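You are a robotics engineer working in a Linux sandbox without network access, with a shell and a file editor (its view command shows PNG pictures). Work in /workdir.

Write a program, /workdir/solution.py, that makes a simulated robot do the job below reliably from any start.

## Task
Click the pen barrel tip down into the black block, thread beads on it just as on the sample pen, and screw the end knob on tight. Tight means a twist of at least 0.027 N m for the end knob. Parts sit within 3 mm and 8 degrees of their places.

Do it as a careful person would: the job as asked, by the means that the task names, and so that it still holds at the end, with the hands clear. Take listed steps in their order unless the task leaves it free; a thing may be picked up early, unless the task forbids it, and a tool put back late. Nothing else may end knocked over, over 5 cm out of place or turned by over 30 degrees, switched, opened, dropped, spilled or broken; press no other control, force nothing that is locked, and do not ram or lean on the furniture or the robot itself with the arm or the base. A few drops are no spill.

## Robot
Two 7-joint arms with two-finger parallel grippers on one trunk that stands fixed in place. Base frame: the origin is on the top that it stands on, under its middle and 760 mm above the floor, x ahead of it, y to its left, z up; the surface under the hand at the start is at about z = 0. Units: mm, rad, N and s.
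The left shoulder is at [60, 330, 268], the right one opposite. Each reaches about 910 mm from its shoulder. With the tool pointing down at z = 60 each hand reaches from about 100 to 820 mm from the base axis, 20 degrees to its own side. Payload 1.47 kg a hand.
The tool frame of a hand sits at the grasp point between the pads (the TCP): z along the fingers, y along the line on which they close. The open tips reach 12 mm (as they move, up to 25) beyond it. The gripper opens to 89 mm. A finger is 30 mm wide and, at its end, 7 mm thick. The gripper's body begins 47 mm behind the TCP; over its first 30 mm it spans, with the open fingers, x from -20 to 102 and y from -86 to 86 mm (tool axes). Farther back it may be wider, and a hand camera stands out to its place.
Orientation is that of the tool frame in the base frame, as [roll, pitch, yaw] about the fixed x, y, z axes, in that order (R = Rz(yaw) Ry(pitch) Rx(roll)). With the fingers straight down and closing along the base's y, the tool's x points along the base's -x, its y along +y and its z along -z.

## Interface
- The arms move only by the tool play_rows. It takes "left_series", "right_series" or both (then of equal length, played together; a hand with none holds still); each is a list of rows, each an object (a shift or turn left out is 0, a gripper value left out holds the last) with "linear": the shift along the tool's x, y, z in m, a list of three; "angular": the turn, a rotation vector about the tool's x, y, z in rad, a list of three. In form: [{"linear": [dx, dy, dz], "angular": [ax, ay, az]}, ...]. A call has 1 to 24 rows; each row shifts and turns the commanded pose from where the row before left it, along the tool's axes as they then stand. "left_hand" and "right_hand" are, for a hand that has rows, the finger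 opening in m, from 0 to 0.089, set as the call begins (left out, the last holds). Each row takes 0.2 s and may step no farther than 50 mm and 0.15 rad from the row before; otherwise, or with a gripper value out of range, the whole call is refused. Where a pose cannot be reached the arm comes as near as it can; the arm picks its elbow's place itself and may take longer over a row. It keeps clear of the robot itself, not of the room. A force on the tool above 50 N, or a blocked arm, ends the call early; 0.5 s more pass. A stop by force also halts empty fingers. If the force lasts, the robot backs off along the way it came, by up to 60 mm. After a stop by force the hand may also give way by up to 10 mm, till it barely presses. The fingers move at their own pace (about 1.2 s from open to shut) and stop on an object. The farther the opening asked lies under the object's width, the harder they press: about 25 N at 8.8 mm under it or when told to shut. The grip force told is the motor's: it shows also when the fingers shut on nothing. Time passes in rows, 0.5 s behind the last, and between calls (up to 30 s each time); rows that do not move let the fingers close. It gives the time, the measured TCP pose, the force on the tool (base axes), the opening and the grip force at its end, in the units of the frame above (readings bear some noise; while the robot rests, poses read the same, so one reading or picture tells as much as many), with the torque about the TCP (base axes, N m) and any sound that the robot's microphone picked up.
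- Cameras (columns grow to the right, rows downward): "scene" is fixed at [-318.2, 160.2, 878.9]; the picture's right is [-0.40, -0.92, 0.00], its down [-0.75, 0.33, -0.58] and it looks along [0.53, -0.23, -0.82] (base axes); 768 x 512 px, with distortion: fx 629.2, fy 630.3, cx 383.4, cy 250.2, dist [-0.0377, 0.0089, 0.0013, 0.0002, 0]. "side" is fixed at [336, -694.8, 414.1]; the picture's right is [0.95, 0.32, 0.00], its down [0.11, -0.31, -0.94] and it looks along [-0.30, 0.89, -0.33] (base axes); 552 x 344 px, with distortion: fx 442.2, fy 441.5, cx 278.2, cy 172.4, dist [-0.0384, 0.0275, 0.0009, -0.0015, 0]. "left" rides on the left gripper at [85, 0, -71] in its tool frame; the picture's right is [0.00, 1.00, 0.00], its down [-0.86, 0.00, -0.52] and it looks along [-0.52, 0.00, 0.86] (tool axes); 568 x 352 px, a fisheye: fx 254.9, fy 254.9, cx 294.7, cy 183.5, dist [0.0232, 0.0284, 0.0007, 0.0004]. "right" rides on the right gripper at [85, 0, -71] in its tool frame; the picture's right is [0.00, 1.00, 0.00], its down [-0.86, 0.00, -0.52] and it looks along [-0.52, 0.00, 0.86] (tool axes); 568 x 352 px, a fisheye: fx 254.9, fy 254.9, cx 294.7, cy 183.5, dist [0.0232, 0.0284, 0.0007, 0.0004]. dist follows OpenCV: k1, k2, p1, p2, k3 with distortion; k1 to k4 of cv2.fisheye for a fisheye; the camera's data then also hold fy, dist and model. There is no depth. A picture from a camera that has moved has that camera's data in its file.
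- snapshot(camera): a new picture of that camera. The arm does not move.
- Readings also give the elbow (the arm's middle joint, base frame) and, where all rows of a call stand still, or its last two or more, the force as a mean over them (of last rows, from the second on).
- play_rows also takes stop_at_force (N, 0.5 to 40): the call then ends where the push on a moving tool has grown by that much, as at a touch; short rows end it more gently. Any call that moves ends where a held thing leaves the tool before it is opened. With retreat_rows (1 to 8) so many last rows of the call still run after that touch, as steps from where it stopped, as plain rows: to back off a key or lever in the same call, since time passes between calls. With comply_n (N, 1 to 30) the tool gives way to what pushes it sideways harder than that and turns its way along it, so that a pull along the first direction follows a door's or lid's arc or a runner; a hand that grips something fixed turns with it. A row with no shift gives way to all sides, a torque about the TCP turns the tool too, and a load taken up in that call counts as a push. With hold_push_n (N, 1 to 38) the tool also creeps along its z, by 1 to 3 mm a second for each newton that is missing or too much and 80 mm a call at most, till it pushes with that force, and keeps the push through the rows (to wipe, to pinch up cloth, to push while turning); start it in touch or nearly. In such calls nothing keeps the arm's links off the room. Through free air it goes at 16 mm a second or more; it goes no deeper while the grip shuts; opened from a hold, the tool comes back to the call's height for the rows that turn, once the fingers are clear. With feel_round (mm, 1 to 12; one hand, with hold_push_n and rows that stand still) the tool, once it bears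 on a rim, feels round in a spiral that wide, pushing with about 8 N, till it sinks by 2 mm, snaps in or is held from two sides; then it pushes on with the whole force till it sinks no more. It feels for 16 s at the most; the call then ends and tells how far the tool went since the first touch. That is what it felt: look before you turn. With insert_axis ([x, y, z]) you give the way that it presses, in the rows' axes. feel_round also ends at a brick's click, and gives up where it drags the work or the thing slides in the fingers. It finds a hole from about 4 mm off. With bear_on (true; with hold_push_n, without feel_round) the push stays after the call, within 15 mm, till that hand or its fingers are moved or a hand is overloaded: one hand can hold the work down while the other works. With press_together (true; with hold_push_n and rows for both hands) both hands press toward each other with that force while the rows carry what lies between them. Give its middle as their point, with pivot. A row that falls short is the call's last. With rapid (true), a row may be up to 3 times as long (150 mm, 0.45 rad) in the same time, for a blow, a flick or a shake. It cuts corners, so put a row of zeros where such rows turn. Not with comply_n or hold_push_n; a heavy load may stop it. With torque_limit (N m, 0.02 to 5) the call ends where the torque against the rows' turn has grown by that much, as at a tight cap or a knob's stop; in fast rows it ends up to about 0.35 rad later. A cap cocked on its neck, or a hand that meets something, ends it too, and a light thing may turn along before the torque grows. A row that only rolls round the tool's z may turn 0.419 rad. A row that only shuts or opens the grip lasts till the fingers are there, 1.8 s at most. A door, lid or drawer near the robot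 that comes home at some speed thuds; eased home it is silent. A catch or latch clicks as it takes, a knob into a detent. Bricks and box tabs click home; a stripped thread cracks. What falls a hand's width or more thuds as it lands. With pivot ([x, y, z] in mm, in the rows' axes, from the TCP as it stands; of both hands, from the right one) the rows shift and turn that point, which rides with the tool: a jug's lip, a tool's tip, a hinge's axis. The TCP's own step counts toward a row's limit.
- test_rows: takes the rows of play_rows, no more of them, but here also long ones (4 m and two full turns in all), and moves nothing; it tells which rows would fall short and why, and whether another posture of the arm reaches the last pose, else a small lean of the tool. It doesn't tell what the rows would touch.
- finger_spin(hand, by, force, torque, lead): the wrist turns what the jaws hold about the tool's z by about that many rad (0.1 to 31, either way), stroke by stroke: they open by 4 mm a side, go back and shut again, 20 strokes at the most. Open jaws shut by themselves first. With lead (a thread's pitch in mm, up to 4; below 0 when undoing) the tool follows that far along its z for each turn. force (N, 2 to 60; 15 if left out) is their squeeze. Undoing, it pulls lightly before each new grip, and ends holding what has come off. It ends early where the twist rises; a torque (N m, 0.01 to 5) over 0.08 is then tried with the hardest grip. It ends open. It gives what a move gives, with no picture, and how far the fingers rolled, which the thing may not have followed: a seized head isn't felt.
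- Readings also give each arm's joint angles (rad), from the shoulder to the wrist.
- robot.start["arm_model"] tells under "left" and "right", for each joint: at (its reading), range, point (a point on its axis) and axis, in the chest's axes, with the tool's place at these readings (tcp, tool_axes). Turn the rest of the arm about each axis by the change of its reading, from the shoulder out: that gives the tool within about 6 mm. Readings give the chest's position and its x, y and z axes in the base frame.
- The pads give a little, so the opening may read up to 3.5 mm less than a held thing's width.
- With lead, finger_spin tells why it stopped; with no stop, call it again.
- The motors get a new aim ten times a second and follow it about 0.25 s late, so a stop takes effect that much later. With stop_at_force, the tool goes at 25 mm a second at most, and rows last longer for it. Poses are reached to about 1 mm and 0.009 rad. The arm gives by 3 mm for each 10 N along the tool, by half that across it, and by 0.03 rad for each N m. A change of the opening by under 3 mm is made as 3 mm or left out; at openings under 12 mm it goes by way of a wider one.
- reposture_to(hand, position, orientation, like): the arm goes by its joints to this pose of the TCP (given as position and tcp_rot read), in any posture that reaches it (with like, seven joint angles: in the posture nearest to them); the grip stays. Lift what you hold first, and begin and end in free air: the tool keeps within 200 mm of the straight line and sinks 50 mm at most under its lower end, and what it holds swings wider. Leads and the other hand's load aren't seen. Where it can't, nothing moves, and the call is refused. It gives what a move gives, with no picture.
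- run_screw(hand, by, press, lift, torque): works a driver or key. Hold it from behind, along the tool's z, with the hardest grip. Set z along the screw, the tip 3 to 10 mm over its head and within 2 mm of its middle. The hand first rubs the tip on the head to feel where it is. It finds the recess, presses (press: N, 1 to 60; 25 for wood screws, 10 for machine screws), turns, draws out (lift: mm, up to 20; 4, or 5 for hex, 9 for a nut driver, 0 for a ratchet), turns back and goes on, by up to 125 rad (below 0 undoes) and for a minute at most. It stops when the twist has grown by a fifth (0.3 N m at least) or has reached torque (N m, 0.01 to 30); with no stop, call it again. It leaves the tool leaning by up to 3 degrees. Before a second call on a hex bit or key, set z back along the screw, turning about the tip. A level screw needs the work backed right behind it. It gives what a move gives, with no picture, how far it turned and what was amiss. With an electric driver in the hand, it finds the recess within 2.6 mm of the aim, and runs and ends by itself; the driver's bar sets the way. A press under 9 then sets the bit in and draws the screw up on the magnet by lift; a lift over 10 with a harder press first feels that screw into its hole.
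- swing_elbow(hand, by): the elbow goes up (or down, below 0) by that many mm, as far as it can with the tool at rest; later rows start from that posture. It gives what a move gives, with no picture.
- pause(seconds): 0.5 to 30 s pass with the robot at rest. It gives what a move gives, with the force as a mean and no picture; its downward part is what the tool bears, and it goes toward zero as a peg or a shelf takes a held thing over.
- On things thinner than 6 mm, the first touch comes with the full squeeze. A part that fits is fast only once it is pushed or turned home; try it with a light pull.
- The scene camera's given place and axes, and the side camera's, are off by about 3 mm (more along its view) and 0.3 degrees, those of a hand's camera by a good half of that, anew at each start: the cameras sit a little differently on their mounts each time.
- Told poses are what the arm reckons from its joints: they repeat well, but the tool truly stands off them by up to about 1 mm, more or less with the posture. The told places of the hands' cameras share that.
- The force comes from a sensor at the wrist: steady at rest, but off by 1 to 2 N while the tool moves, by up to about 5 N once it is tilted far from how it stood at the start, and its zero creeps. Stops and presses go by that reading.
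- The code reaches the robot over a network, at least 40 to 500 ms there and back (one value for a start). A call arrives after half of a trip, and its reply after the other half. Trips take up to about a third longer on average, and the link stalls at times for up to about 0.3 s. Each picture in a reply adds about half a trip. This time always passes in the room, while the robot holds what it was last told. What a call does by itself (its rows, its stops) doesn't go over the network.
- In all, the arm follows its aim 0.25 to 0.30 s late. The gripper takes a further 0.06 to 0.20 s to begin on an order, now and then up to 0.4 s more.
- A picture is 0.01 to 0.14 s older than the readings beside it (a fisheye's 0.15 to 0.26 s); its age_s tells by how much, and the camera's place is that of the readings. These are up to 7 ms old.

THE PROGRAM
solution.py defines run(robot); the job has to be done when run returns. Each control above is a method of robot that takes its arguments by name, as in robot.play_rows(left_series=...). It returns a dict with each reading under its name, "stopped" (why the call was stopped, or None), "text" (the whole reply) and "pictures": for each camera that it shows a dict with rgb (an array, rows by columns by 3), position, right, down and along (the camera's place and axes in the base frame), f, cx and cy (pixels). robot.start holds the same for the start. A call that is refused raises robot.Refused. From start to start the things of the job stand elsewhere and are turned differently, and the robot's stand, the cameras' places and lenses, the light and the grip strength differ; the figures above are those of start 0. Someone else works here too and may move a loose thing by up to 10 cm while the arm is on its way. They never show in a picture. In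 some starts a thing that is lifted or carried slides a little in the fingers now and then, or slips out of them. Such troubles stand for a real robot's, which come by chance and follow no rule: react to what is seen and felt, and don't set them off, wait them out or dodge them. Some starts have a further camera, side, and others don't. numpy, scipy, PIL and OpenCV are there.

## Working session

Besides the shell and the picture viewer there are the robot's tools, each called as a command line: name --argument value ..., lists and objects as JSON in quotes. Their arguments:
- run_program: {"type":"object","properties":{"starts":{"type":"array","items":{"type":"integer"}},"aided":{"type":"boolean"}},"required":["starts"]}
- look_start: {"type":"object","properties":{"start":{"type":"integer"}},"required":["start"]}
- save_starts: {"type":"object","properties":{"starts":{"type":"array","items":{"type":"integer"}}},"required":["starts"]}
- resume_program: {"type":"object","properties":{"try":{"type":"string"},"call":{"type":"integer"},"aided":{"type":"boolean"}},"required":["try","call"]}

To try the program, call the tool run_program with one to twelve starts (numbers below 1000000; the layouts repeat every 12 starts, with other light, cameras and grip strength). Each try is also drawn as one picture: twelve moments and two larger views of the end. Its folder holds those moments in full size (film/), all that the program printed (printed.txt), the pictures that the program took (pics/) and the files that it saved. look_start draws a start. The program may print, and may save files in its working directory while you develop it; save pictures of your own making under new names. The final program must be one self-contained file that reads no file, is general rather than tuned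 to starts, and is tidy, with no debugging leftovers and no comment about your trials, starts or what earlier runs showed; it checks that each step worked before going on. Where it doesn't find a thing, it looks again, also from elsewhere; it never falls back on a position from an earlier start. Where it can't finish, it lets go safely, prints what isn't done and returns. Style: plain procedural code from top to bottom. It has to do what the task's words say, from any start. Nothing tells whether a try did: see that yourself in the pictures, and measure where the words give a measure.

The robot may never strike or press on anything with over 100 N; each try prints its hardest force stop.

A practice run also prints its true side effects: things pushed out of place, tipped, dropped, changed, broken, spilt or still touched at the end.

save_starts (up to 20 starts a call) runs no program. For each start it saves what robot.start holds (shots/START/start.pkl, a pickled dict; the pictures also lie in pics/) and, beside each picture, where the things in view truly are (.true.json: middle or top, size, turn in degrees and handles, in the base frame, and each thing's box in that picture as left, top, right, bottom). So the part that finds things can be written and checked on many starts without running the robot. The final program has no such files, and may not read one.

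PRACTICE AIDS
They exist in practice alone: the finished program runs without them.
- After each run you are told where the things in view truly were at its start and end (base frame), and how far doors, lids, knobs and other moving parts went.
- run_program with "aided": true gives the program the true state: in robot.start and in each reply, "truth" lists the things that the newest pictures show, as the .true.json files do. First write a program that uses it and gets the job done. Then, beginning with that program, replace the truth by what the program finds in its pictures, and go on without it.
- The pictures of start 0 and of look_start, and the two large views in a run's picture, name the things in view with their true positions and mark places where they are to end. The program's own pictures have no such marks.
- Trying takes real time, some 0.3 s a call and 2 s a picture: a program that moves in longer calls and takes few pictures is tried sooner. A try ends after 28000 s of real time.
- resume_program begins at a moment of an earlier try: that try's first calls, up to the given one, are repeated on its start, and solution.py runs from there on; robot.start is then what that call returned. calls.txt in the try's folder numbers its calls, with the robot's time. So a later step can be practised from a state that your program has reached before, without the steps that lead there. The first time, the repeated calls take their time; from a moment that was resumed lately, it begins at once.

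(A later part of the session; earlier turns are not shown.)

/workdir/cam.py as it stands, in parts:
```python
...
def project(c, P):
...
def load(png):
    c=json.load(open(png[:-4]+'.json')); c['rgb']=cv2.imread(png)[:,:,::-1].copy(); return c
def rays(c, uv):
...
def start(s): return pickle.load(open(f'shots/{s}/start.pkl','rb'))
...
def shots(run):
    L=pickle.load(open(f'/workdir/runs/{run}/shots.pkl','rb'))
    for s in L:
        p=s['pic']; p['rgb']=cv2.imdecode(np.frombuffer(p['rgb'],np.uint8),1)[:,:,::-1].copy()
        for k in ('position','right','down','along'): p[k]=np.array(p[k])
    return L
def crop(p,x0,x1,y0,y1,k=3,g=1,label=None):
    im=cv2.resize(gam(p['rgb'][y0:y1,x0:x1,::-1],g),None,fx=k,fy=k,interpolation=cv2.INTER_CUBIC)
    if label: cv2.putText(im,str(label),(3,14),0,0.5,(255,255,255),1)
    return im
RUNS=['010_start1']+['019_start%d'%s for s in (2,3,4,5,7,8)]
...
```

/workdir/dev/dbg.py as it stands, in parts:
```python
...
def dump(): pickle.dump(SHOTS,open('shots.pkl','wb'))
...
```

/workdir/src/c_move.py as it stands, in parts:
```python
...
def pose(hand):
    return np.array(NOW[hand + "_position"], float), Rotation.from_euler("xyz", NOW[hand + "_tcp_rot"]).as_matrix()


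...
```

```bash
cd /workdir; awk '/^KNOB/,0' runs/023_start104/log.txt | cut -c1-420
```

```text
KNOB 12.8 [ 0.21  0.37 20.3 ]
  rod 12.8 [ 0.35 -0.34 21.1 ]
down right [139.8   5.  207.9] F [0.1, 0.3, 0.8] M [0.06, -0.04, -0.02] gap 12.8 21.0 t 361.1 stopped in row 1 (right hand): the force on the tool changed by as much as was asked; the commanded pose now lies on the row's line, as far along as the tool got []
   TRUE end knob [([140.0, 5.0, 187.0], 140.0, 0)]
   TRUE pen barrel [([139.0, 5.0, 95.0], -180.0, 0)]
time_s: 420.6   |fingers rolled: 16.93   |strokes: 6
 right [138.5   6.3 205.1] F [0.1, -0.2, 0.2] M [0.04, -0.01, 0.0] gap 21.2 0.1 t 420.6  []
   TRUE end knob [([138.0, 6.0, 185.0], -110.0, 0)]
time_s: 490.2   |fingers rolled: 18.85   |strokes: 7
 right [137.6   6.  202.4] F [0.0, -0.1, 0.0] M [0.04, -0.02, 0.0] gap 21.2 0.1 t 490.2  []
   TRUE end knob [([138.0, 7.0, 183.0], -104.0, 1)]
time_s: 513.4   |fingers rolled: 1.92   |strokes: 3   |stopped: the twist at the wrist rose to the torque asked for
 right [137.8   5.6 201.6] F [-0.3, 0.4, 0.2] M [-0.04, -0.07, -0.01] gap 20.5 0.1 t 513.4 the twist at the wrist rose to the torque asked for []
   TRUE end knob [([138.0, 5.0, 183.0], 139.0, 0)]
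time_s: 513.4
left_position: [471.1, 600.5, 323.5]
left_tcp_rot: [-3.136, 0.08, 2.07]
left_force: [-0.2, -0.1, -0.1]
left_mean force: [-0.34, -0.01, -0.05]
left_moment: [-0.01, -0.06, -0.01]
left_finger_gap: 30.5
left_finger_force: 0.0
left_joint angles: [-1.562, 0.098, 0.993, 1.702, -0.002, 1.398, 1.499]
left_elbow: [103.8, 387.0, 557.1]
right_position: [137.8, 5.6, 201.6]
right_tcp_rot: [3.141, -0.016, 0.772]
right_force: [-0.3, 0.4, 0.2]
right_mean force: [-0.35, 0.4, 0.25]
right_moment: [-0.04, -0.07, -0.01]
right_finger_gap: 20.5
right_finger_force: 0.1
right_joint angles: [-0.632, 0.805, 2.155, 2.471, -0.696, 1.264, 1.169]
right_elbow: [239.8, -408.2, 492.1]
chest position: [0.2, -0.0, 268.0]
chest axes: [[1.0, 0.0, 0.0], [0.0, 1.0, 0.0], [0.0, 0.0, 1.0]]
fingers rolled: 1.92
strokes: 3
stopped: the twist at the wrist rose to the torque asked for
 right [138.2   5.8 201.6] F [-0.1, 0.1, 0.2] M [-0.02, -0.04, 0.01] gap 12.8 21.3 t 515.9  []
0 55.6 [-0.02, -0.07, 0.03] 135.0 175.0 183.0 -119.0
1 50.9 [0.06, -0.07, 0.06] 130.0 171.0 183.0 -119.0
2 46.5 [0.03, -0.11, 0.07] 128.0 168.0 183.0 -119.0
3 41.9 [-0.05, 0.0, 0.06] 127.0 167.0 183.0 -119.0
4 37.5 [-0.02, -0.05, 0.05] 126.0 166.0 183.0 -119.0
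5 32.9 [-0.02, -0.04, 0.06] 126.0 166.0 183.0 -119.0
6 28.2 [0.03, -0.05, 0.05] 126.0 166.0 183.0 -119.0
7 23.4 [0.03, -0.02, 0.05] 126.0 166.0 183.0 -119.0
8 19.1 [0.04, 0.0, 0.04] 126.0 166.0 183.0 -119.0
9 14.3 [0.0, -0.06, 0.03] 126.0 166.0 183.0 -119.0
10 9.9 [-0.02, -0.02, 0.09] 125.0 165.0 183.0 -119.0
11 5.2 [-0.01, -0.06, 0.1] 123.0 164.0 183.0 -119.0
   TRUE end knob [([139.0, 5.0, 183.0], 127.0, 0)]
```

```bash
cd /workdir; for s in 102 103 105 106 108 109 110 111; do echo "== $s"; awk '/^KNOB/,0' runs/023_start$s/log.txt | grep -vE "^(left_|right_|chest|time_s: [0-9.]+$|fingers rolled|strokes|stopped)" | grep -E "^time_s|HEARD|^(0|2|5|11) |TRUE end" | cut -c1-150; done; ls runs/023_start104; cat runs/023_start104/printed.txt | head
```

```text
== 102
   TRUE end knob [([107.0, 11.0, 187.0], -58.0, 0)]
time_s: 450.2   |fingers rolled: 16.755   |strokes: 6
   TRUE end knob [([108.0, 12.0, 185.0], 60.0, 0)]
time_s: 511.5   |fingers rolled: 15.708   |strokes: 6
   TRUE end knob [([106.0, 11.0, 183.0], -122.0, 1)]
time_s: 547.0   |fingers rolled: 4.939   |strokes: 4   |stopped: the twist at the wrist rose to the torque asked for
   TRUE end knob [([105.0, 11.0, 183.0], -61.0, 1)]
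0 55.8 [-0.01, -0.02, 0.03] -65.0 146.0 183.0 -89.0
2 46.6 [0.0, -0.01, 0.04] -69.0 143.0 183.0 -89.0
5 32.9 [0.01, 0.0, 0.08] -77.0 134.0 183.0 -89.0
11 5.3 [0.01, -0.03, 0.03] -91.0 120.0 183.0 -89.0
   TRUE end knob [([108.0, 11.0, 183.0], -92.0, 0)]
== 103
   TRUE end knob [([166.0, 9.0, 187.0], 23.0, 0)]
time_s: 474.1   |fingers rolled: 16.93   |strokes: 6
   TRUE end knob [([165.0, 10.0, 185.0], 132.0, 1)]
time_s: 545.0   |fingers rolled: 18.85   |strokes: 7
   TRUE end knob [([165.0, 11.0, 183.0], 132.0, 1)]
time_s: 568.7   |fingers rolled: 1.92   |strokes: 3   |stopped: the twist at the wrist rose to the torque asked for
   TRUE end knob [([165.0, 11.0, 183.0], 20.0, 1)]
0 55.5 [-0.15, -0.07, 0.05] 16.0 -168.0 183.0 -105.0
2 46.3 [-0.16, -0.04, 0.05] 11.0 -173.0 183.0 -105.0
5 32.6 [-0.23, -0.09, 0.06] 9.0 -175.0 183.0 -105.0
11 5.3 [-0.2, -0.04, 0.08] -2.0 174.0 183.0 -105.0
   TRUE end knob [([166.0, 9.0, 183.0], 4.0, 0)]
== 105
   TRUE end knob [([169.0, -3.0, 187.0], 29.0, 0)]
time_s: 484.2   |fingers rolled: 16.93   |strokes: 6
   TRUE end knob [([168.0, -3.0, 185.0], 137.0, 0)]
time_s: 553.6   |fingers rolled: 18.85   |strokes: 7
   TRUE end knob [([168.0, -3.0, 183.0], 135.0, 0)]
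time_s: 577.7   |fingers rolled: 2.321   |strokes: 3   |stopped: the twist at the wrist rose to the torque asked for
   TRUE end knob [([168.0, -3.0, 183.0], -1.0, 0)]
0 55.6 [0.06, -0.04, 0.03] -5.0 -163.0 183.0 -99.0
2 46.4 [0.06, 0.06, 0.04] -15.0 -169.0 183.0 -99.0
5 32.7 [0.03, -0.04, 0.05] -22.0 -176.0 183.0 -99.0
11 5.2 [0.02, -0.04, 0.03] -23.0 -178.0 183.0 -99.0
   TRUE end knob [([168.0, -3.0, 183.0], -19.0, 0)]
== 106
   TRUE end knob [([143.0, -21.0, 187.0], -78.0, 0)]
time_s: 538.9   |fingers rolled: 16.93   |strokes: 6
   TRUE end knob [([144.0, -20.0, 185.0], 38.0, 1)]
time_s: 599.5   |fingers rolled: 15.708   |strokes: 6
   TRUE end knob [([144.0, -19.0, 183.0], -139.0, 1)]
time_s: 635.7   |fingers rolled: 5.149   |strokes: 4   |stopped: the twist at the wrist rose to the torque asked for
   TRUE end knob [([143.0, -19.0, 183.0], -79.0, 1)]
0 55.6 [-0.04, 0.02, 0.05] -84.0 -168.0 183.0 -102.0
2 46.7 [-0.02, -0.06, 0.06] -88.0 -172.0 183.0 -102.0
5 32.6 [-0.03, 0.04, 0.02] -88.0 -172.0 183.0 -102.0
11 5.2 [-0.01, -0.01, 0.1] -95.0 -179.0 183.0 -102.0
   TRUE end knob [([143.0, -21.0, 183.0], -91.0, 0)]
== 108
   TRUE end knob [([164.0, 2.0, 187.0], -49.0, 0)]
time_s: 381.3   |fingers rolled: 16.93   |strokes: 6
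   TRUE end knob [([164.0, 3.0, 185.0], 60.0, 0)]
time_s: 451.3   |fingers rolled: 18.85   |strokes: 7
   TRUE end knob [([164.0, 1.0, 183.0], 59.0, 0)]
time_s: 474.8   |fingers rolled: 1.501   |strokes: 3   |stopped: the twist at the wrist rose to the torque asked for
   TRUE end knob [([164.0, 2.0, 183.0], -53.0, 0)]
0 55.9 [-0.02, 0.02, 0.03] -57.0 -172.0 183.0 -104.0
2 46.6 [-0.02, -0.03, 0.07] -65.0 -180.0 183.0 -104.0
5 32.9 [-0.04, -0.02, 0.02] -77.0 168.0 183.0 -104.0
11 5.3 [-0.07, 0.04, 0.04] -104.0 141.0 183.0 -104.0
   TRUE end knob [([164.0, 2.0, 183.0], -104.0, 0)]
== 109
   TRUE end knob [([102.0, 17.0, 187.0], -26.0, 0)]
time_s: 436.9   |fingers rolled: 16.755   |strokes: 6
   TRUE end knob [([106.0, 18.0, 185.0], 94.0, 1)]
time_s: 464.4   |fingers rolled: 3.142   |strokes: 2   |stopped: the grip shut on nothing
   TRUE end knob [([105.0, 20.0, 185.0], -87.0, 1)]
0 55.7 [0.06, 0.02, -0.01] -96.0 145.0 185.0 -94.0
2 46.1 [0.07, 0.03, -0.01] -103.0 145.0 185.0 -94.0
5 32.7 [0.04, 0.03, 0.0] -115.0 145.0 185.0 -94.0
11 5.2 [0.03, 0.01, 0.0] -142.0 145.0 185.0 -94.0
   TRUE end knob [([104.0, 15.0, 185.0], -142.0, 1)]
== 110
   TRUE end knob [([91.0, -78.0, 187.0], -96.0, 0)]
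time_s: 481.1   |fingers rolled: 18.151   |strokes: 7
   TRUE end knob [([89.0, -77.0, 185.0], -57.0, 0)]
time_s: 541.6   |fingers rolled: 15.708   |strokes: 6
   TRUE end knob [([90.0, -76.0, 183.0], 122.0, 1)]
time_s: 576.2   |fingers rolled: 3.7   |strokes: 4   |stopped: the twist at the wrist rose to the torque asked for
   TRUE end knob [([90.0, -77.0, 183.0], -104.0, 0)]
0 55.6 [0.02, -0.17, 0.0] -104.0 140.0 183.0 -90.0
2 46.6 [0.03, -0.18, 0.05] -109.0 137.0 183.0 -90.0
5 32.8 [0.07, -0.21, 0.07] -115.0 130.0 183.0 -90.0
11 5.2 [0.01, -0.2, 0.01] -118.0 128.0 183.0 -90.0
   TRUE end knob [([90.0, -77.0, 183.0], -110.0, 0)]
== 111
   TRUE end knob [([103.0, -61.0, 187.0], -91.0, 0)]
time_s: 450.3   |fingers rolled: 16.93   |strokes: 6
   TRUE end knob [([102.0, -60.0, 185.0], 19.0, 0)]
time_s: 510.7   |fingers rolled: 15.708   |strokes: 6
   TRUE end knob [([102.0, -59.0, 183.0], -160.0, 1)]
time_s: 544.7   |fingers rolled: 4.939   |strokes: 4   |stopped: the twist at the wrist rose to the torque asked for
   TRUE end knob [([102.0, -61.0, 183.0], -96.0, 0)]
0 55.4 [-0.03, -0.02, 0.03] -100.0 159.0 183.0 -74.0
2 46.3 [-0.03, 0.02, 0.06] -110.0 155.0 183.0 -74.0
5 32.9 [-0.02, -0.03, 0.09] -119.0 146.0 183.0 -74.0
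11 5.1 [-0.03, -0.01, -0.01] -142.0 123.0 183.0 -74.0
   TRUE end knob [([103.0, -61.0, 183.0], -145.0, 0)]
calls.txt
film
film.png
log.txt
pics
printed.txt
shots.pkl
solution.py
```

```bash
cd /workdir; cat runs/023_start107/log.txt | cut -c1-200; echo; grep -E "BEAD|dz|rod|down|stack|sank|felt|time_s" runs/023_start103/log.txt | cut -c1-260 | tail -32
```

```text
None
None
barrel grip None 12.4 [23.78 -0.37 10.48]
  up None 12.4 [23.69  0.79 10.61] 90
  over 12.4 [23.13  0.48 10.59] 1
  in left [178.4  15.7  93.7] F [-0.5, 3.6, 30.6] M [-0.04, 0.14, 0.26] gap 12.4 27.5 t 97.0  []
  home left [178.1  15.7  89.6] F [-0.7, 3.4, 30.7] M [-0.06, 0.12, 0.26] gap 12.4 27.8 t 98.1  []
   TRUE pen barrel [([163.0, 12.0, 115.0], -148.0, 0)]
None
TROUBLE Traceback (most recent call last):
  File "solution.py", line 543, in run
    try: job(robot)
         ~~~^^^^^^^
  File "solution.py", line 460, in job
    if t['centre'][2]<90 or t['centre'][2]>98: raise Trouble('not seated')
                                               ^^^^^^^^^^^^^^^^^^^^^^^^^^^
<run_path>.Trouble: not seated


  dz -0.4 gap 12.9 12.9 held [12.99  0.42 22.52] up None (array([12.88, -0.46, 23.31]), 0)
  rod 12.4 (array([13.53, -0.32, 22.85]), 1)
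  stack [103.0, 112.0, 120.0, 128.0]
BEAD 4 round bead [7.0, 221.0, 12.0] lean 12 az -60 score 25.7 None
  dz -0.3 gap 14.7 14.7 held [10.34 -0.76 20.33] up None (array([ 9.99,  0.29, 20.5 ]), 0)
  rod 14.7 (array([10.18, -0.22, 20.21]), 0)
  stack [103.0, 112.0, 120.0, 128.0, 136.0]
BEAD 5 spacer bead [61.0, 144.0, 9.0] lean 0 az -45 score 28.7 None
  dz -0.1 gap 12.9 12.9 held [ 4.42  0.94 22.08] up None (array([ 4.75, -0.19, 21.87]), 0)
  rod 12.9 (array([ 5.5 , -0.36, 22.5 ]), 0)
  stack [103.0, 112.0, 120.0, 128.0, 136.0, 144.0]
BEAD 6 round bead [-30.0, 174.0, 12.0] lean 0 az -90 score 29.0 None
BEAD 6 round bead [16.0, 128.0, 12.0] lean 0 az 180 score 28.7 None
  dz -0.3 gap 16.1 15.6 held [ 5.36  0.31 19.41] up None (array([ 5.26,  0.4 , 19.01]), 0)
  rod 15.6 (array([ 4.66,  0.44, 19.09]), 0)
  stack [103.0, 112.0, 120.0, 128.0, 136.0, 144.0, 153.0]
BEAD 7 spacer bead [24.0, 96.0, 9.0] lean 12 az 60 score 23.2 None
  dz -0.4 gap 12.0 12.0 held [13.4  -0.2  22.39] up None (array([15.77, -1.04, 22.1 ]), 1)
  rod 12.0 (array([15.8 , -0.52, 22.07]), 1)
  down right [158.1   9.2 208.3] F [-0.3, 0.3, 0.3] M [-0.1, -0.06, 0.04] gap 12.0 25.1 t 336.1 stopped in row 1 (right hand): the force on the tool changed by as much as was asked; the commanded pose now lies on the row's line, as far along as the tool got []
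time_s: 353.8   |the right tool went since the first touch: [-0.1, 2.3, 0.0]
  stack [103.0, 112.0, 120.0, 128.0, 136.0, 144.0, 153.0]
BEAD 8 round bead [67.0, 102.0, 12.0] lean 0 az 30 score 22.4 None
  dz -0.3 gap 14.7 14.7 held [ 4.86 -0.02 19.4 ] up None (array([ 5.04, -0.14, 19.69]), 0)
  rod 14.7 (array([ 5.1 , -0.43, 19.8 ]), 0)
  stack [103.0, 112.0, 120.0, 128.0, 136.0, 144.0, 153.0, 164.0]
  rod 12.9 [-0.36 -0.22 22.3 ]
down right [166.6   9.1 208.7] F [0.3, 0.8, 0.7] M [-0.13, -0.05, 0.02] gap 12.9 24.8 t 414.1 stopped in row 1 (right hand): the force on the tool changed by as much as was asked; the commanded pose now lies on the row's line, as far along as the tool got []
time_s: 474.1   |fingers rolled: 16.93   |strokes: 6
time_s: 545.0   |fingers rolled: 18.85   |strokes: 7
time_s: 568.7   |fingers rolled: 1.92   |strokes: 3   |stopped: the twist at the wrist rose to the torque asked for
time_s: 568.7
```

```bash
cd /workdir; cat mont.py; cat > v/m1.py <<'E'
import sys; sys.path.insert(0,'/workdir')
from cam import *
L=shots(sys.argv[1]); tags=sys.argv[2].split(',')
S=[s for s in L if s['tag'] in tags and s['camera']!='scene']
ims=[crop(s['pic'],0,568,0,352,1,1,s['tag']) for s in S]
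while len(ims)%3: ims.append(ims[0]*0)
cv2.imwrite('v/a.png',np.vstack([np.hstack(ims[i:i+3]) for i in range(0,len(ims),3)]))
E
python v/m1.py 023_start104 over,sample,cal89,block,bar240,bar60,bargrip,barup,bar30,bar5
```

```text
import sys, cv2, numpy as np
def mont(files, cols, out, scale=1):
    ims=[cv2.imread(f) if isinstance(f,str) else f for f in files]
    ims=[cv2.resize(i,None,fx=scale,fy=scale,interpolation=cv2.INTER_CUBIC if scale>1 else cv2.INTER_AREA) for i in ims]
    h=max(i.shape[0] for i in ims); w=max(i.shape[1] for i in ims)
    rows=(len(ims)+cols-1)//cols
    M=np.zeros((rows*h,cols*w,3),np.uint8)
    for k,i in enumerate(ims):
        M[k//cols*h:k//cols*h+i.shape[0],k%cols*w:k%cols*w+i.shape[1]]=i
    cv2.imwrite(out,M)
if __name__=='__main__':
    mont(sys.argv[4:],int(sys.argv[2]),sys.argv[1],float(sys.argv[3]))
```

View /workdir/v/a.png

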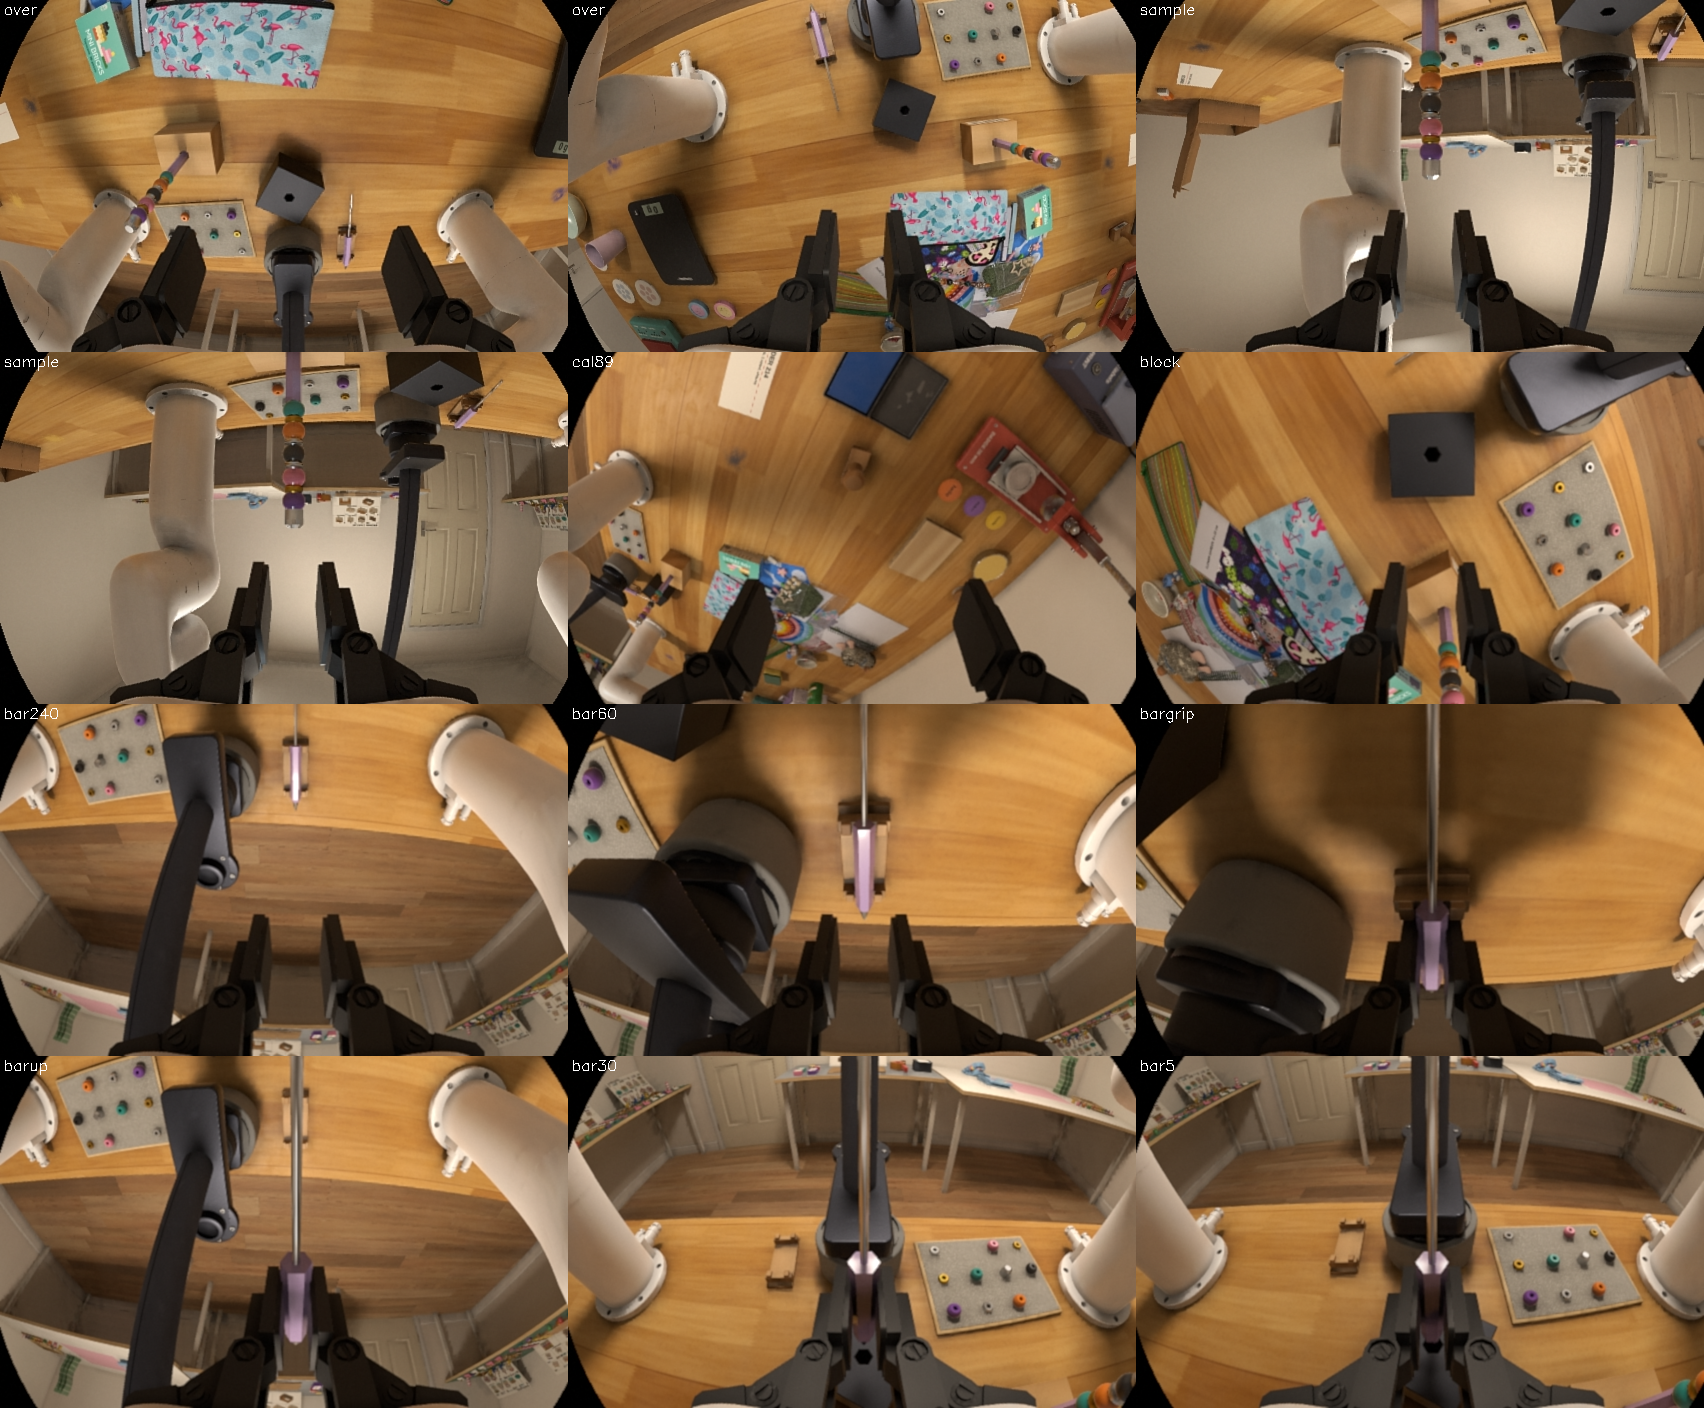

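```bash
cd /workdir; cat > v/m2.py <<'E'
import sys; sys.path.insert(0,'/workdir')
from cam import *
from scipy.spatial.transform import Rotation
L=shots('023_start104')
def tool(s):
    h=s['camera'];n=s['now'];return np.array(n[h+'_position']),Rotation.from_euler('xyz',n[h+'_tcp_rot']).as_matrix()
s=[s for s in L if s['tag']=='cal89'][0]
o=[s for s in L if s['tag']=='over'][0]
t=[s for s in L if s['tag']=='sample'][1]
out=[]
for s,x0 in ((s,380),(o,370),(t,280)):
    p,A=tool(s);g=s['now'][s['camera']+'_finger_gap'];print(g,(s['pic']['position']-p)@A,{k:v for k,v in s['pic'].items() if k not in('rgb',)})
    im=crop(s['pic'],x0,x0+130,200,352,4,0.5)
    tip=12 if g>80 else 24
    for P in [(x,g/2+y,z) for x in (15,-15) for y in (0,7) for z in (tip,)]:
        uv=project(s['pic'],p+A@np.array(P)); cv2.circle(im,tuple(np.round((uv+0.5-[x0,200])*4).astype(int)),2,(0,0,255),-1)
    out.append(im)
cv2.imwrite('v/a.png',np.hstack(out))
E
python v/m2.py
```

```text
88.8 [ 85.32608437   0.78515259 -70.82092107] {'position': array([428.8, 680.4, 386.6]), 'right': array([ 0.878 ,  0.4785, -0.0104]), 'down': array([ 0.3934, -0.7091,  0.5851]), 'along': array([ 0.2725, -0.5178, -0.811 ]), 'f': 254.9, 'cx': 294.7, 'cy': 183.5, 'fy': 254.9, 'dist': [0.0232, 0.0284, 0.0007, 0.0004], 'model': 'fisheye', 'age_s': 0.186}
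88.8 [ 85.18435023  -0.71797901 -70.46106004] {'position': array([329.9,   0.4, 330. ]), 'right': array([ 0.0018, -1.    , -0.001 ]), 'down': array([-0.8564, -0.0021,  0.5163]), 'along': array([-5.163e-01, -1.000e-04, -8.564e-01]), 'f': 254.9, 'cx': 294.7, 'cy': 183.5, 'fy': 254.9, 'dist': [0.0232, 0.0284, 0.0007, 0.0004], 'model': 'fisheye', 'age_s': 0.173}
22.8 [ 84.75467035  -0.69329685 -70.55342084] {'position': array([373.6, 110.6, 185.1]), 'right': array([-0.1695, -0.9855, -0.004 ]), 'down': array([ 0.0536, -0.0134,  0.9985]), 'along': array([-0.9841,  0.169 ,  0.0551]), 'f': 254.9, 'cx': 294.7, 'cy': 183.5, 'fy': 254.9, 'dist': [0.0232, 0.0284, 0.0007, 0.0004], 'model': 'fisheye', 'age_s': 0.159}
```

View /workdir/v/a.png

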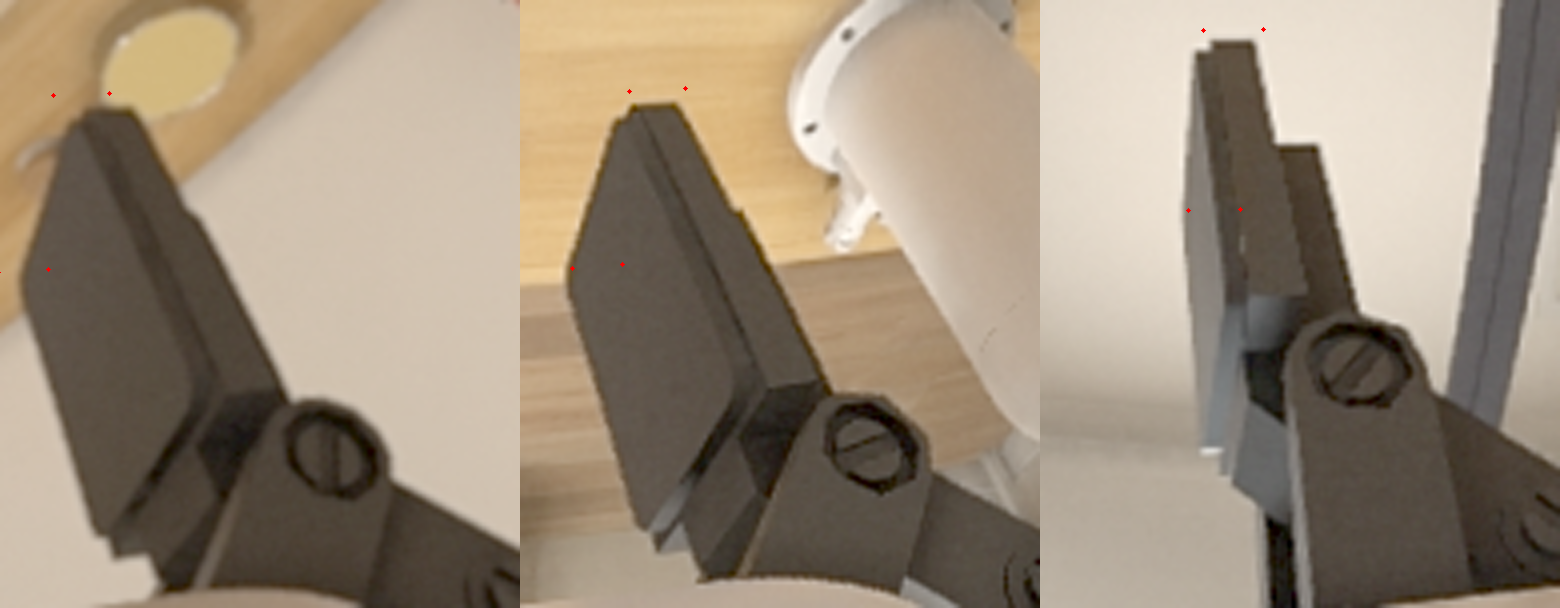

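```bash
cd /workdir; cat >> cam.py <<'E'
from scipy.spatial.transform import Rotation
RUNS2=['023_start%d'%s for s in range(102,112)]
def tool(s):
    h=s['camera'];n=s['now'];return np.array(n[h+'_position']),Rotation.from_euler('xyz',n[h+'_tcp_rot']).as_matrix()
def fgap(s): return s['now'][s['camera']+'_finger_gap']
def grid(ims,cols,out='v/a.png'):
    h=max(i.shape[0] for i in ims);w=max(i.shape[1] for i in ims)
    M=np.zeros((h*((len(ims)+cols-1)//cols),w*cols,3),np.uint8)
    for k,i in enumerate(ims): M[k//cols*h:k//cols*h+i.shape[0],k%cols*w:k%cols*w+i.shape[1]]=i if i.ndim==3 else i[...,None]
    cv2.imwrite(out,M)
E
cat > v/m3.py <<'E'
import sys; sys.path.insert(0,'/workdir')
from cam import *
np.set_printoptions(precision=2,suppress=True,linewidth=170)
for r in RUNS[:3]+RUNS2[:5]:
  L=shots(r)
  for h in ('left','right'):
    S=[s for s in L if s['camera']==h]
    X=[];R=[]
    for s in S:
        p,A=tool(s);c=s['pic'];X.append((c['position']-p)@A)
        C=A.T@np.stack([c['right'],c['down'],c['along']],1)
        N=np.array([[0,1,0],[-0.8564,0,-0.5163],[-0.5163,0,0.8564]]).T
        R.append(Rotation.from_matrix(C@N.T).as_rotvec()*1000)
    print(r,h,len(S),np.mean(X,0),np.std(X,0),np.mean(R,0),np.std(R,0),c['f'],c['cx'],c['cy'],c['dist'][:2])
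E
python v/m3.py
```

```text
010_start1 left 10 [ 84.92  -0.14 -70.83] [0.26 0.99 0.45] [-0.63 -1.3   0.61] [0.79 0.61 0.57] 254.9 294.7 183.5 [0.0232, 0.0284]
010_start1 right 88 [ 85.54   0.02 -70.51] [0.39 0.4  0.25] [-0.34 -1.24  0.34] [0.71 0.7  0.65] 254.9 294.7 183.5 [0.0232, 0.0284]
019_start2 left 10 [ 85.24   0.75 -71.26] [0.94 0.61 0.39] [ 0.32 -1.51 -0.13] [0.56 1.05 0.82] 254.9 294.7 183.5 [0.0232, 0.0284]
019_start2 right 67 [ 85.09  -0.23 -70.48] [0.66 0.74 0.28] [-0.24 -0.96  0.12] [1.24 1.03 0.86] 254.9 294.7 183.5 [0.0232, 0.0284]
019_start3 left 10 [ 85.31  -0.33 -71.09] [0.8  1.05 0.34] [-0.45 -0.86  0.18] [0.87 0.76 0.45] 254.9 294.7 183.5 [0.0232, 0.0284]
019_start3 right 71 [ 85.53  -0.14 -70.55] [0.59 0.57 0.3 ] [-0.14 -0.93  0.42] [0.83 0.88 0.65] 254.9 294.7 183.5 [0.0232, 0.0284]
023_start102 left 11 [ 85.04  -0.18 -70.04] [0.54 0.9  0.28] [ 0.15 -1.4  -0.57] [1.08 1.29 0.79] 254.9 294.7 183.5 [0.0232, 0.0284]
023_start102 right 74 [ 85.03   0.4  -70.55] [0.6  0.52 0.27] [ 0.13 -0.45  0.25] [1.36 1.23 0.83] 254.9 294.7 183.5 [0.0232, 0.0284]
023_start103 left 11 [ 85.56  -0.46 -70.99] [1.01 0.62 0.62] [-0.81 -1.38  1.11] [0.98 1.33 1.1 ] 254.9 294.7 183.5 [0.0232, 0.0284]
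023_start103 right 84 [ 85.3   -0.45 -70.5 ] [0.59 0.66 0.25] [-0.13 -0.8   1.24] [1.08 0.84 0.7 ] 254.9 294.7 183.5 [0.0232, 0.0284]
023_start104 left 11 [ 85.01   0.16 -71.1 ] [0.62 0.44 0.32] [ 0.12 -0.09 -1.39] [2.2  1.86 1.31] 254.9 294.7 183.5 [0.0232, 0.0284]
023_start104 right 81 [ 85.02  -0.3  -70.55] [0.44 0.41 0.24] [ 1.23 -1.91  0.11] [1.74 2.25 0.92] 254.9 294.7 183.5 [0.0232, 0.0284]
023_start105 left 11 [ 85.02   0.11 -70.11] [0.32 0.69 0.4 ] [ 0.23 -1.18 -0.67] [0.88 0.39 1.14] 254.9 294.7 183.5 [0.0232, 0.0284]
023_start105 right 87 [ 85.48   0.21 -70.53] [0.44 0.44 0.26] [ 0.61 -1.   -0.03] [0.99 1.01 0.67] 254.9 294.7 183.5 [0.0232, 0.0284]
023_start106 left 11 [ 84.9   -0.07 -69.79] [0.88 0.68 0.53] [-0.3  -1.33 -0.02] [0.6  0.96 1.02] 254.9 294.7 183.5 [0.0232, 0.0284]
023_start106 right 81 [ 85.37   0.46 -70.5 ] [0.6  0.39 0.32] [-0.07 -0.89  0.1 ] [1.11 0.88 1.11] 254.9 294.7 183.5 [0.0232, 0.0284]
```

```bash
cd /workdir; cat > v/m3.py <<'E'
import sys; sys.path.insert(0,'/workdir')
from cam import *
np.set_printoptions(precision=2,suppress=True,linewidth=170)
L=shots('023_start105')
for s in [s for s in L if s['camera']=='right'][:34]:
    p,A=tool(s);c=s['pic']
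    print('%-8s'%s['tag'],p,'az %4.0f'%np.degrees(np.arctan2(A[1,0],A[0,0])),(c['position']-p)@A-[85,0,-70.6],c['position']-p-A@[85,0,-70.6])
E
python v/m3.py
```

```text
over     [244.4  -0.4 258.7] az    0 [ 0.74  0.61 -0.03] [ 0.74 -0.61  0.03]
over     [185.7 -61.2 311.2] az  170 [-0.52 -0.46 -0.24] [ 0.47 -0.55  0.12]
sample   [264.5 103.4 226.5] az  -30 [ 0.46 -0.06 -0.43] [ 0.54 -0.25 -0.2 ]
sample   [274.1 126.8 226.3] az  -10 [ 0.22  0.49 -0.18] [ 0.17 -0.53 -0.11]
high0    [ 58.4 139.5 281.2] az  -45 [ 0.77 -0.04 -0.13] [ 0.57 -0.52  0.13]
near0    [ 55.6 139.   56.6] az  -45 [1.55 0.   0.17] [ 1.09 -1.1  -0.17]
high0    [ 16.  136.8 281.2] az  -30 [0.97 0.06 0.27] [ 0.81 -0.54 -0.27]
near0    [ 16.7 136.4  56.1] az  -30 [1.17 0.43 0.7 ] [ 0.8  -0.95 -0.7 ]
grip0    [ 16.8 136.2  31.3] az  -30 [ 0.78 -0.13  0.3 ] [ 0.74 -0.27 -0.3 ]
up0      [ 15.5 137.7 281.3] az  -30 [ 1.    0.03 -0.  ] [ 0.85 -0.52 -0.  ]
rod0     [164.3  -3.4 224.2] az   -0 [0.66 0.63 0.13] [ 0.66 -0.63 -0.13]
after0   [163.   -3.4 271.7] az   -0 [0.76 0.3  0.13] [ 0.76 -0.31 -0.13]
high1    [ -6.3 205.7 281.2] az   15 [ 0.57  0.45 -0.03] [ 0.67 -0.29  0.03]
near1    [ -6.  206.5  56.2] az   15 [-0.05  0.83  0.59] [ 0.16 -0.82 -0.59]
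grip1    [ -5.4 206.1  31.3] az   15 [0.54 0.72 0.4 ] [ 0.71 -0.56 -0.4 ]
up1      [ -6.  204.4 282.3] az   15 [ 1.08  0.32 -0.3 ] [ 1.13 -0.02  0.3 ]
rod1     [164.4  -2.9 224. ] az    0 [0.26 0.52 0.23] [ 0.26 -0.52 -0.23]
after1   [164.9  -3.  276.8] az   -0 [0.7  0.53 0.3 ] [ 0.7  -0.53 -0.3 ]
high2    [ 89.6 191.4 281.6] az  -60 [ 0.25 -0.02  0.37] [ 0.14 -0.21 -0.37]
near2    [ 89.5 191.7  55.5] az  -60 [ 0.6  -0.15  0.04] [ 0.43 -0.44 -0.04]
grip2    [ 89.6 191.5  31.1] az  -60 [ 0.52 -0.28  0.27] [ 0.51 -0.3  -0.27]
up2      [ 89.2 190.7 280.6] az  -60 [ 0.73 -0.6  -0.26] [ 0.88 -0.33  0.26]
rod2     [163.9  -2.5 223.9] az    0 [0.56 0.61 0.03] [ 0.56 -0.61 -0.03]
after2   [163.5  -2.7 272. ] az   -0 [0.48 0.31 0.14] [ 0.48 -0.31 -0.14]
high3    [ 38.7 119.8 284.4] az   75 [-0.18  0.46  0.03] [ 0.39 -0.29  0.04]
near3    [29.7 92.1 59.9] az   75 [-0.03  0.62 -0.02] [ 0.6  -0.18  0.02]
grip3    [28.6 80.7 34.8] az   75 [-0.46  0.53  0.12] [ 0.38 -0.59  0.04]
up3      [ 37.7 118.  285.2] az   75 [-0.07  0.78  0.19] [ 0.72 -0.33 -0.16]
rod3     [164.6  -3.8 227.3] az    0 [ 0.63  0.56 -0.25] [ 0.68 -0.56  0.02]
stuck3   [164.7  -2.8 209. ] az    0 [ 0.61  0.56 -0.24] [ 0.66 -0.56  0.02]
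after3   [164.5  -3.3 242.4] az    0 [0.63 0.43 0.05] [ 0.57 -0.43 -0.27]
high4    [ 48.3 203.1 284.2] az  -60 [ 0.73 -0.4   0.19] [ 0.68 -0.38 -0.33]
near4    [ 39.9 216.1  58.9] az  -60 [1.29 0.06 0.26] [ 0.55 -1.08 -0.52]
grip4    [ 36.7 223.1  33.8] az  -60 [ 0.88 -0.15  0.05] [ 0.55 -0.66 -0.23]
```

```bash
cd /workdir; cat > src/d_see.py <<'E'
# ---------------------------------------------------------------- pictures

MOUNT = {}  # hand: place and axes of its camera in the tool frame


def make_view(picture, place, axes, mount):
    """A hand camera's picture, in Lab colours, with the camera's pose."""
    rgb = np.asarray(picture["rgb"], np.float32) / 255
    return {"lab": cv2.cvtColor(rgb, cv2.COLOR_RGB2Lab), "eye": place + axes @ mount[0], "axes": axes @ mount[1],
            "focus": np.array([picture["f"], picture["fy"]]), "middle": np.array([picture["cx"], picture["cy"]]),
            "dist": picture["dist"]}


def project(view, points):
    d = (points - view["eye"]) @ view["axes"]
    out = np.maximum(np.hypot(d[..., 0], d[..., 1]), 1e-9)
    angle = np.arctan2(out, d[..., 2])
    return d[..., :2] * (angle * np.polyval([*view["dist"][::-1], 1], angle ** 2) / out)[..., None] * view["focus"] + view["middle"]


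def colours(view, pixels):
    """Lab colours at pixel places of any shape."""
    flat = np.asarray(pixels, np.float32).reshape(-1, 2)
    padded = np.pad(flat, ((0, -len(flat) % 1024), (0, 0))).reshape(-1, 1024, 2)
    found = cv2.remap(view["lab"], padded, None, cv2.INTER_LINEAR, borderMode=cv2.BORDER_REPLICATE)
    return found.reshape(-1, 3)[:len(flat)].reshape(np.shape(pixels)[:-1] + (3,))


def sides(view, points, along, reach=1.0):
    """The colours just to the right and just to the left of an outline, given by points and its direction there."""
    at = project(view, points)
    step = project(view, points + 0.05 * along) - at
    across = step[..., ::-1] * [-1, 1] * (reach / np.maximum(np.linalg.norm(step, axis=-1, keepdims=True), 1e-9))
    return colours(view, at + across), colours(view, at - across)


def lines(segments, spacing):
    """Points along straight segments, and their directions."""
    points, along = [], []
    for a, b in np.asarray(segments, float):
        length = np.linalg.norm(b - a)
        count = max(int(length / spacing), 1)
        points.append(a + np.outer((np.arange(count) + 0.5) / count, b - a))
        along.append(np.tile((b - a) / length, (count, 1)))
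    return np.concatenate(points), np.concatenate(along)


def search(rate, start, span, step, rounds=3):
    """The best values within span of start, by ever finer grids, and their rating; rate takes rows of values."""
    best, span, step = (np.array(v, float) for v in np.broadcast_arrays(start, span, step))
    for _ in range(rounds + 1):
        ranges = [b + d * np.arange(-round(s / d), round(s / d) + 1) for b, s, d in zip(best, span, step)]
        tries = np.stack(np.meshgrid(*ranges, indexing="ij"), -1).reshape(-1, len(best))
        ratings = np.concatenate([rate(tries[k:k + 1500]) for k in range(0, len(tries), 1500)])
        best, span, step = tries[ratings.argmax()], np.minimum(span, step), step / 2
    return best, ratings.max()


E
cat > v/f1.py <<'E'
exec(open('/workdir/dev/lib.py').read())
import cam
from cam import shots,RUNS,RUNS2,tool,fgap,grid
N=Rotation.from_rotvec([0,-0.0011,0]).as_matrix()@np.array([[0,1,0],[-0.8564,0,-0.5163],[-0.5163,0,0.8564]]).T
N=Rotation.from_matrix(N).as_matrix()
pics=[]
for s in range(20):
    d=pickle.load(open(f'/workdir/shots/{s}/start.pkl','rb'))
    for h in('left','right'): pics.append((s,h,d['pictures'][h]))
for r in RUNS2:
    for s in shots(r):
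        if s['camera']!='scene' and fgap(s)>88: pics.append((r,s['camera'],s['pic']))
pickle.dump(pics,open('v/open.pkl','wb'))
pic=[p for r,h,p in pics if r=='023_start104' and h=='right'][0]
c=dict(pic,position=np.array([85,0,-70.6]),right=N[:,0],down=N[:,1],along=N[:,2])
def bp(u,v,ax,val):
    d=cam.rays(c,np.array([(u-520)/4+370-0.5,v/4+200-0.5]));o=c['position'];return o+d*(val-o[ax])/d[ax]
g=44.4
seg=[(bp(632,105,0,15),bp(676,104,0,15)),(bp(678,107,0,15),bp(732,210,0,15)),(bp(744,215,0,10),bp(828,388,0,10)),
     (bp(567,278,1,g),bp(616,123,1,g)),(bp(638,520,1,g),bp(568,295,1,g)),(bp(935,481,0,8),bp(1038,549,0,8))]
print(np.array(seg).round(1).tolist())
pickle.dump((np.array(seg),N),open('v/seg.pkl','wb'))
E
python v/f1.py
```

```text
[[[15.0, 44.9, 9.6], [15.0, 50.2, 9.4]], [[15.0, 50.3, 8.9], [15.0, 50.4, -7.0]], [[10.0, 55.1, -3.3], [10.0, 55.1, -25.8]], [[-15.4, 44.4, 10.8], [11.1, 44.4, 11.0]], [[-15.9, 44.4, -23.8], [-16.8, 44.4, 9.0]], [[8.0, 63.1, -36.3], [8.0, 70.2, -45.0]]]
```

```bash
cd /workdir; cat > v/f2.py <<'E'
exec(open('/workdir/dev/lib.py').read())
from cam import grid,crop
pics=pickle.load(open('v/open.pkl','rb'));seg,N=pickle.load(open('v/seg.pkl','rb'))
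M0=np.array([85,0,-70.6])
V=[make_view(p,np.zeros(3),np.eye(3),(M0,N)) for _,_,p in pics]
def outline(seg): return lines(np.concatenate([seg,seg[:,::-1]*[1,-1,1]]),1.5)
def fit(v,seg,start=(0,0,0),span=6,step=1):
    P,T=outline(seg)
    def rate(x):
        a,b=sides(v,P-x[:,None],T,1.2 if step==1 else 0.8)
        d=(b-a)[...,0]; return (np.sign(d)*np.sqrt(np.abs(d))).mean(-1)
    return search(rate,start,span,step,4)
t=time.time();X=np.array([fit(v,seg)[0] for v in V]);print(time.time()-t)
for it in range(4):
    m=X[:40].mean(0);seg=seg-m*[1,0,1];X=X-m*[1,0,1]
    for i in range(len(seg)):
        a,b=seg[i];t=(b-a)/np.linalg.norm(b-a)
        ax=[1,0,0] if i not in(3,4) else [0,1,0];n=np.cross(t,ax)
        def rate(x):
            out=[]
            for e in x:
                P,T=outline(np.array([[a+e[0]*n,b+e[1]*n]]));s=0
                for v,o in zip(V,X):
                    l,r=sides(v,P-o,T,0.8);d=(r-l)[...,0];s+=(np.sign(d)*np.sqrt(np.abs(d))).mean()
                out.append(s/len(V))
            return np.array(out)
        e,sc=search(rate,(0,0),0.5,0.25,2);seg[i]=[a+e[0]*n,b+e[1]*n]
    R=[fit(v,seg,x,1,0.5) for v,x in zip(V,X)];X=np.array([r[0] for r in R])
    print(it,X[:40].mean(0),X[:40].std(0),np.mean([r[1] for r in R]))
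print(seg.round(1).tolist())
pickle.dump((seg,N),open('v/seg2.pkl','wb'))
for (s,h,_),r in list(zip(pics,R))[::3]: print(s,h,r[0],'%.2f'%r[1])
print(sorted(round(float(r[1]),1) for r in R))
E
python v/f2.py
```

```text
3.232203483581543
0 [-0.    0.37  0.08] [1.54 1.24 1.7 ] 4.7997136
1 [0.01 0.37 0.03] [1.53 1.24 1.71] 4.8604264
2 [0.   0.37 0.01] [1.54 1.25 1.71] 4.8606257
3 [0.   0.37 0.  ] [1.54 1.25 1.71] 4.8606257
[[[17.4, 44.8, 7.9], [17.4, 50.2, 7.8]], [[17.4, 50.3, 8.5], [17.4, 50.4, -7.4]], [[12.4, 54.9, -3.7], [12.4, 55.1, -26.2]], [[-13.1, 44.4, 10.3], [13.5, 44.4, 10.4]], [[-14.1, 44.4, -24.2], [-14.1, 44.4, 8.7]], [[10.4, 63.3, -36.5], [10.4, 71.3, -44.5]]]
0 left [-0.51  1.56 -1.17] 5.00
1 right [ 0.83  0.75 -2.32] 4.62
3 left [0.42 1.59 1.18] 4.62
4 right [-1.67 -0.84  2.96] 5.15
6 left [-1.05  0.22 -0.76] 5.46
7 right [-0.14 -1.19 -1.64] 5.09
9 left [ 1.83  1.75 -3.36] 4.69
10 right [ 1.42 -1.44  0.02] 5.03
12 left [-1.76 -0.59  1.83] 4.41
13 right [ 1.49 -1.62 -0.26] 4.86
15 left [ 4.61  0.22 -1.57] 4.66
16 right [0.8  1.06 3.64] 4.82
18 left [-0.73  0.81 -1.57] 4.45
19 right [-0.2  -0.66  1.08] 5.08
023_start103 right [-0.39  0.56  0.24] 5.05
023_start104 left [ 0.39 -0.47  1.21] 4.83
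023_start106 right [ 0.64 -0.06 -1.01] 4.88
023_start107 left [-3.86 -0.66  3.58] 5.06
023_start109 right [0.8  1.03 0.18] 4.95
023_start110 left [-1.67  0.59  0.39] 5.73
[3.8, 3.9, 4.0, 4.2, 4.2, 4.4, 4.4, 4.4, 4.4, 4.5, 4.5, 4.5, 4.5, 4.6, 4.6, 4.6, 4.6, 4.6, 4.6, 4.7, 4.7, 4.7, 4.7, 4.7, 4.7, 4.8, 4.8, 4.8, 4.8, 4.8, 4.9, 4.9, 4.9, 4.9, 4.9, 4.9, 5.0, 5.0, 5.0, 5.0, 5.0, 5.1, 5.1, 5.1, 5.1, 5.1, 5.1, 5.2, 5.3, 5.3, 5.3, 5.3, 5.4, 5.4, 5.4, 5.5, 5.6, 5.7, 5.9, 6.0]
```

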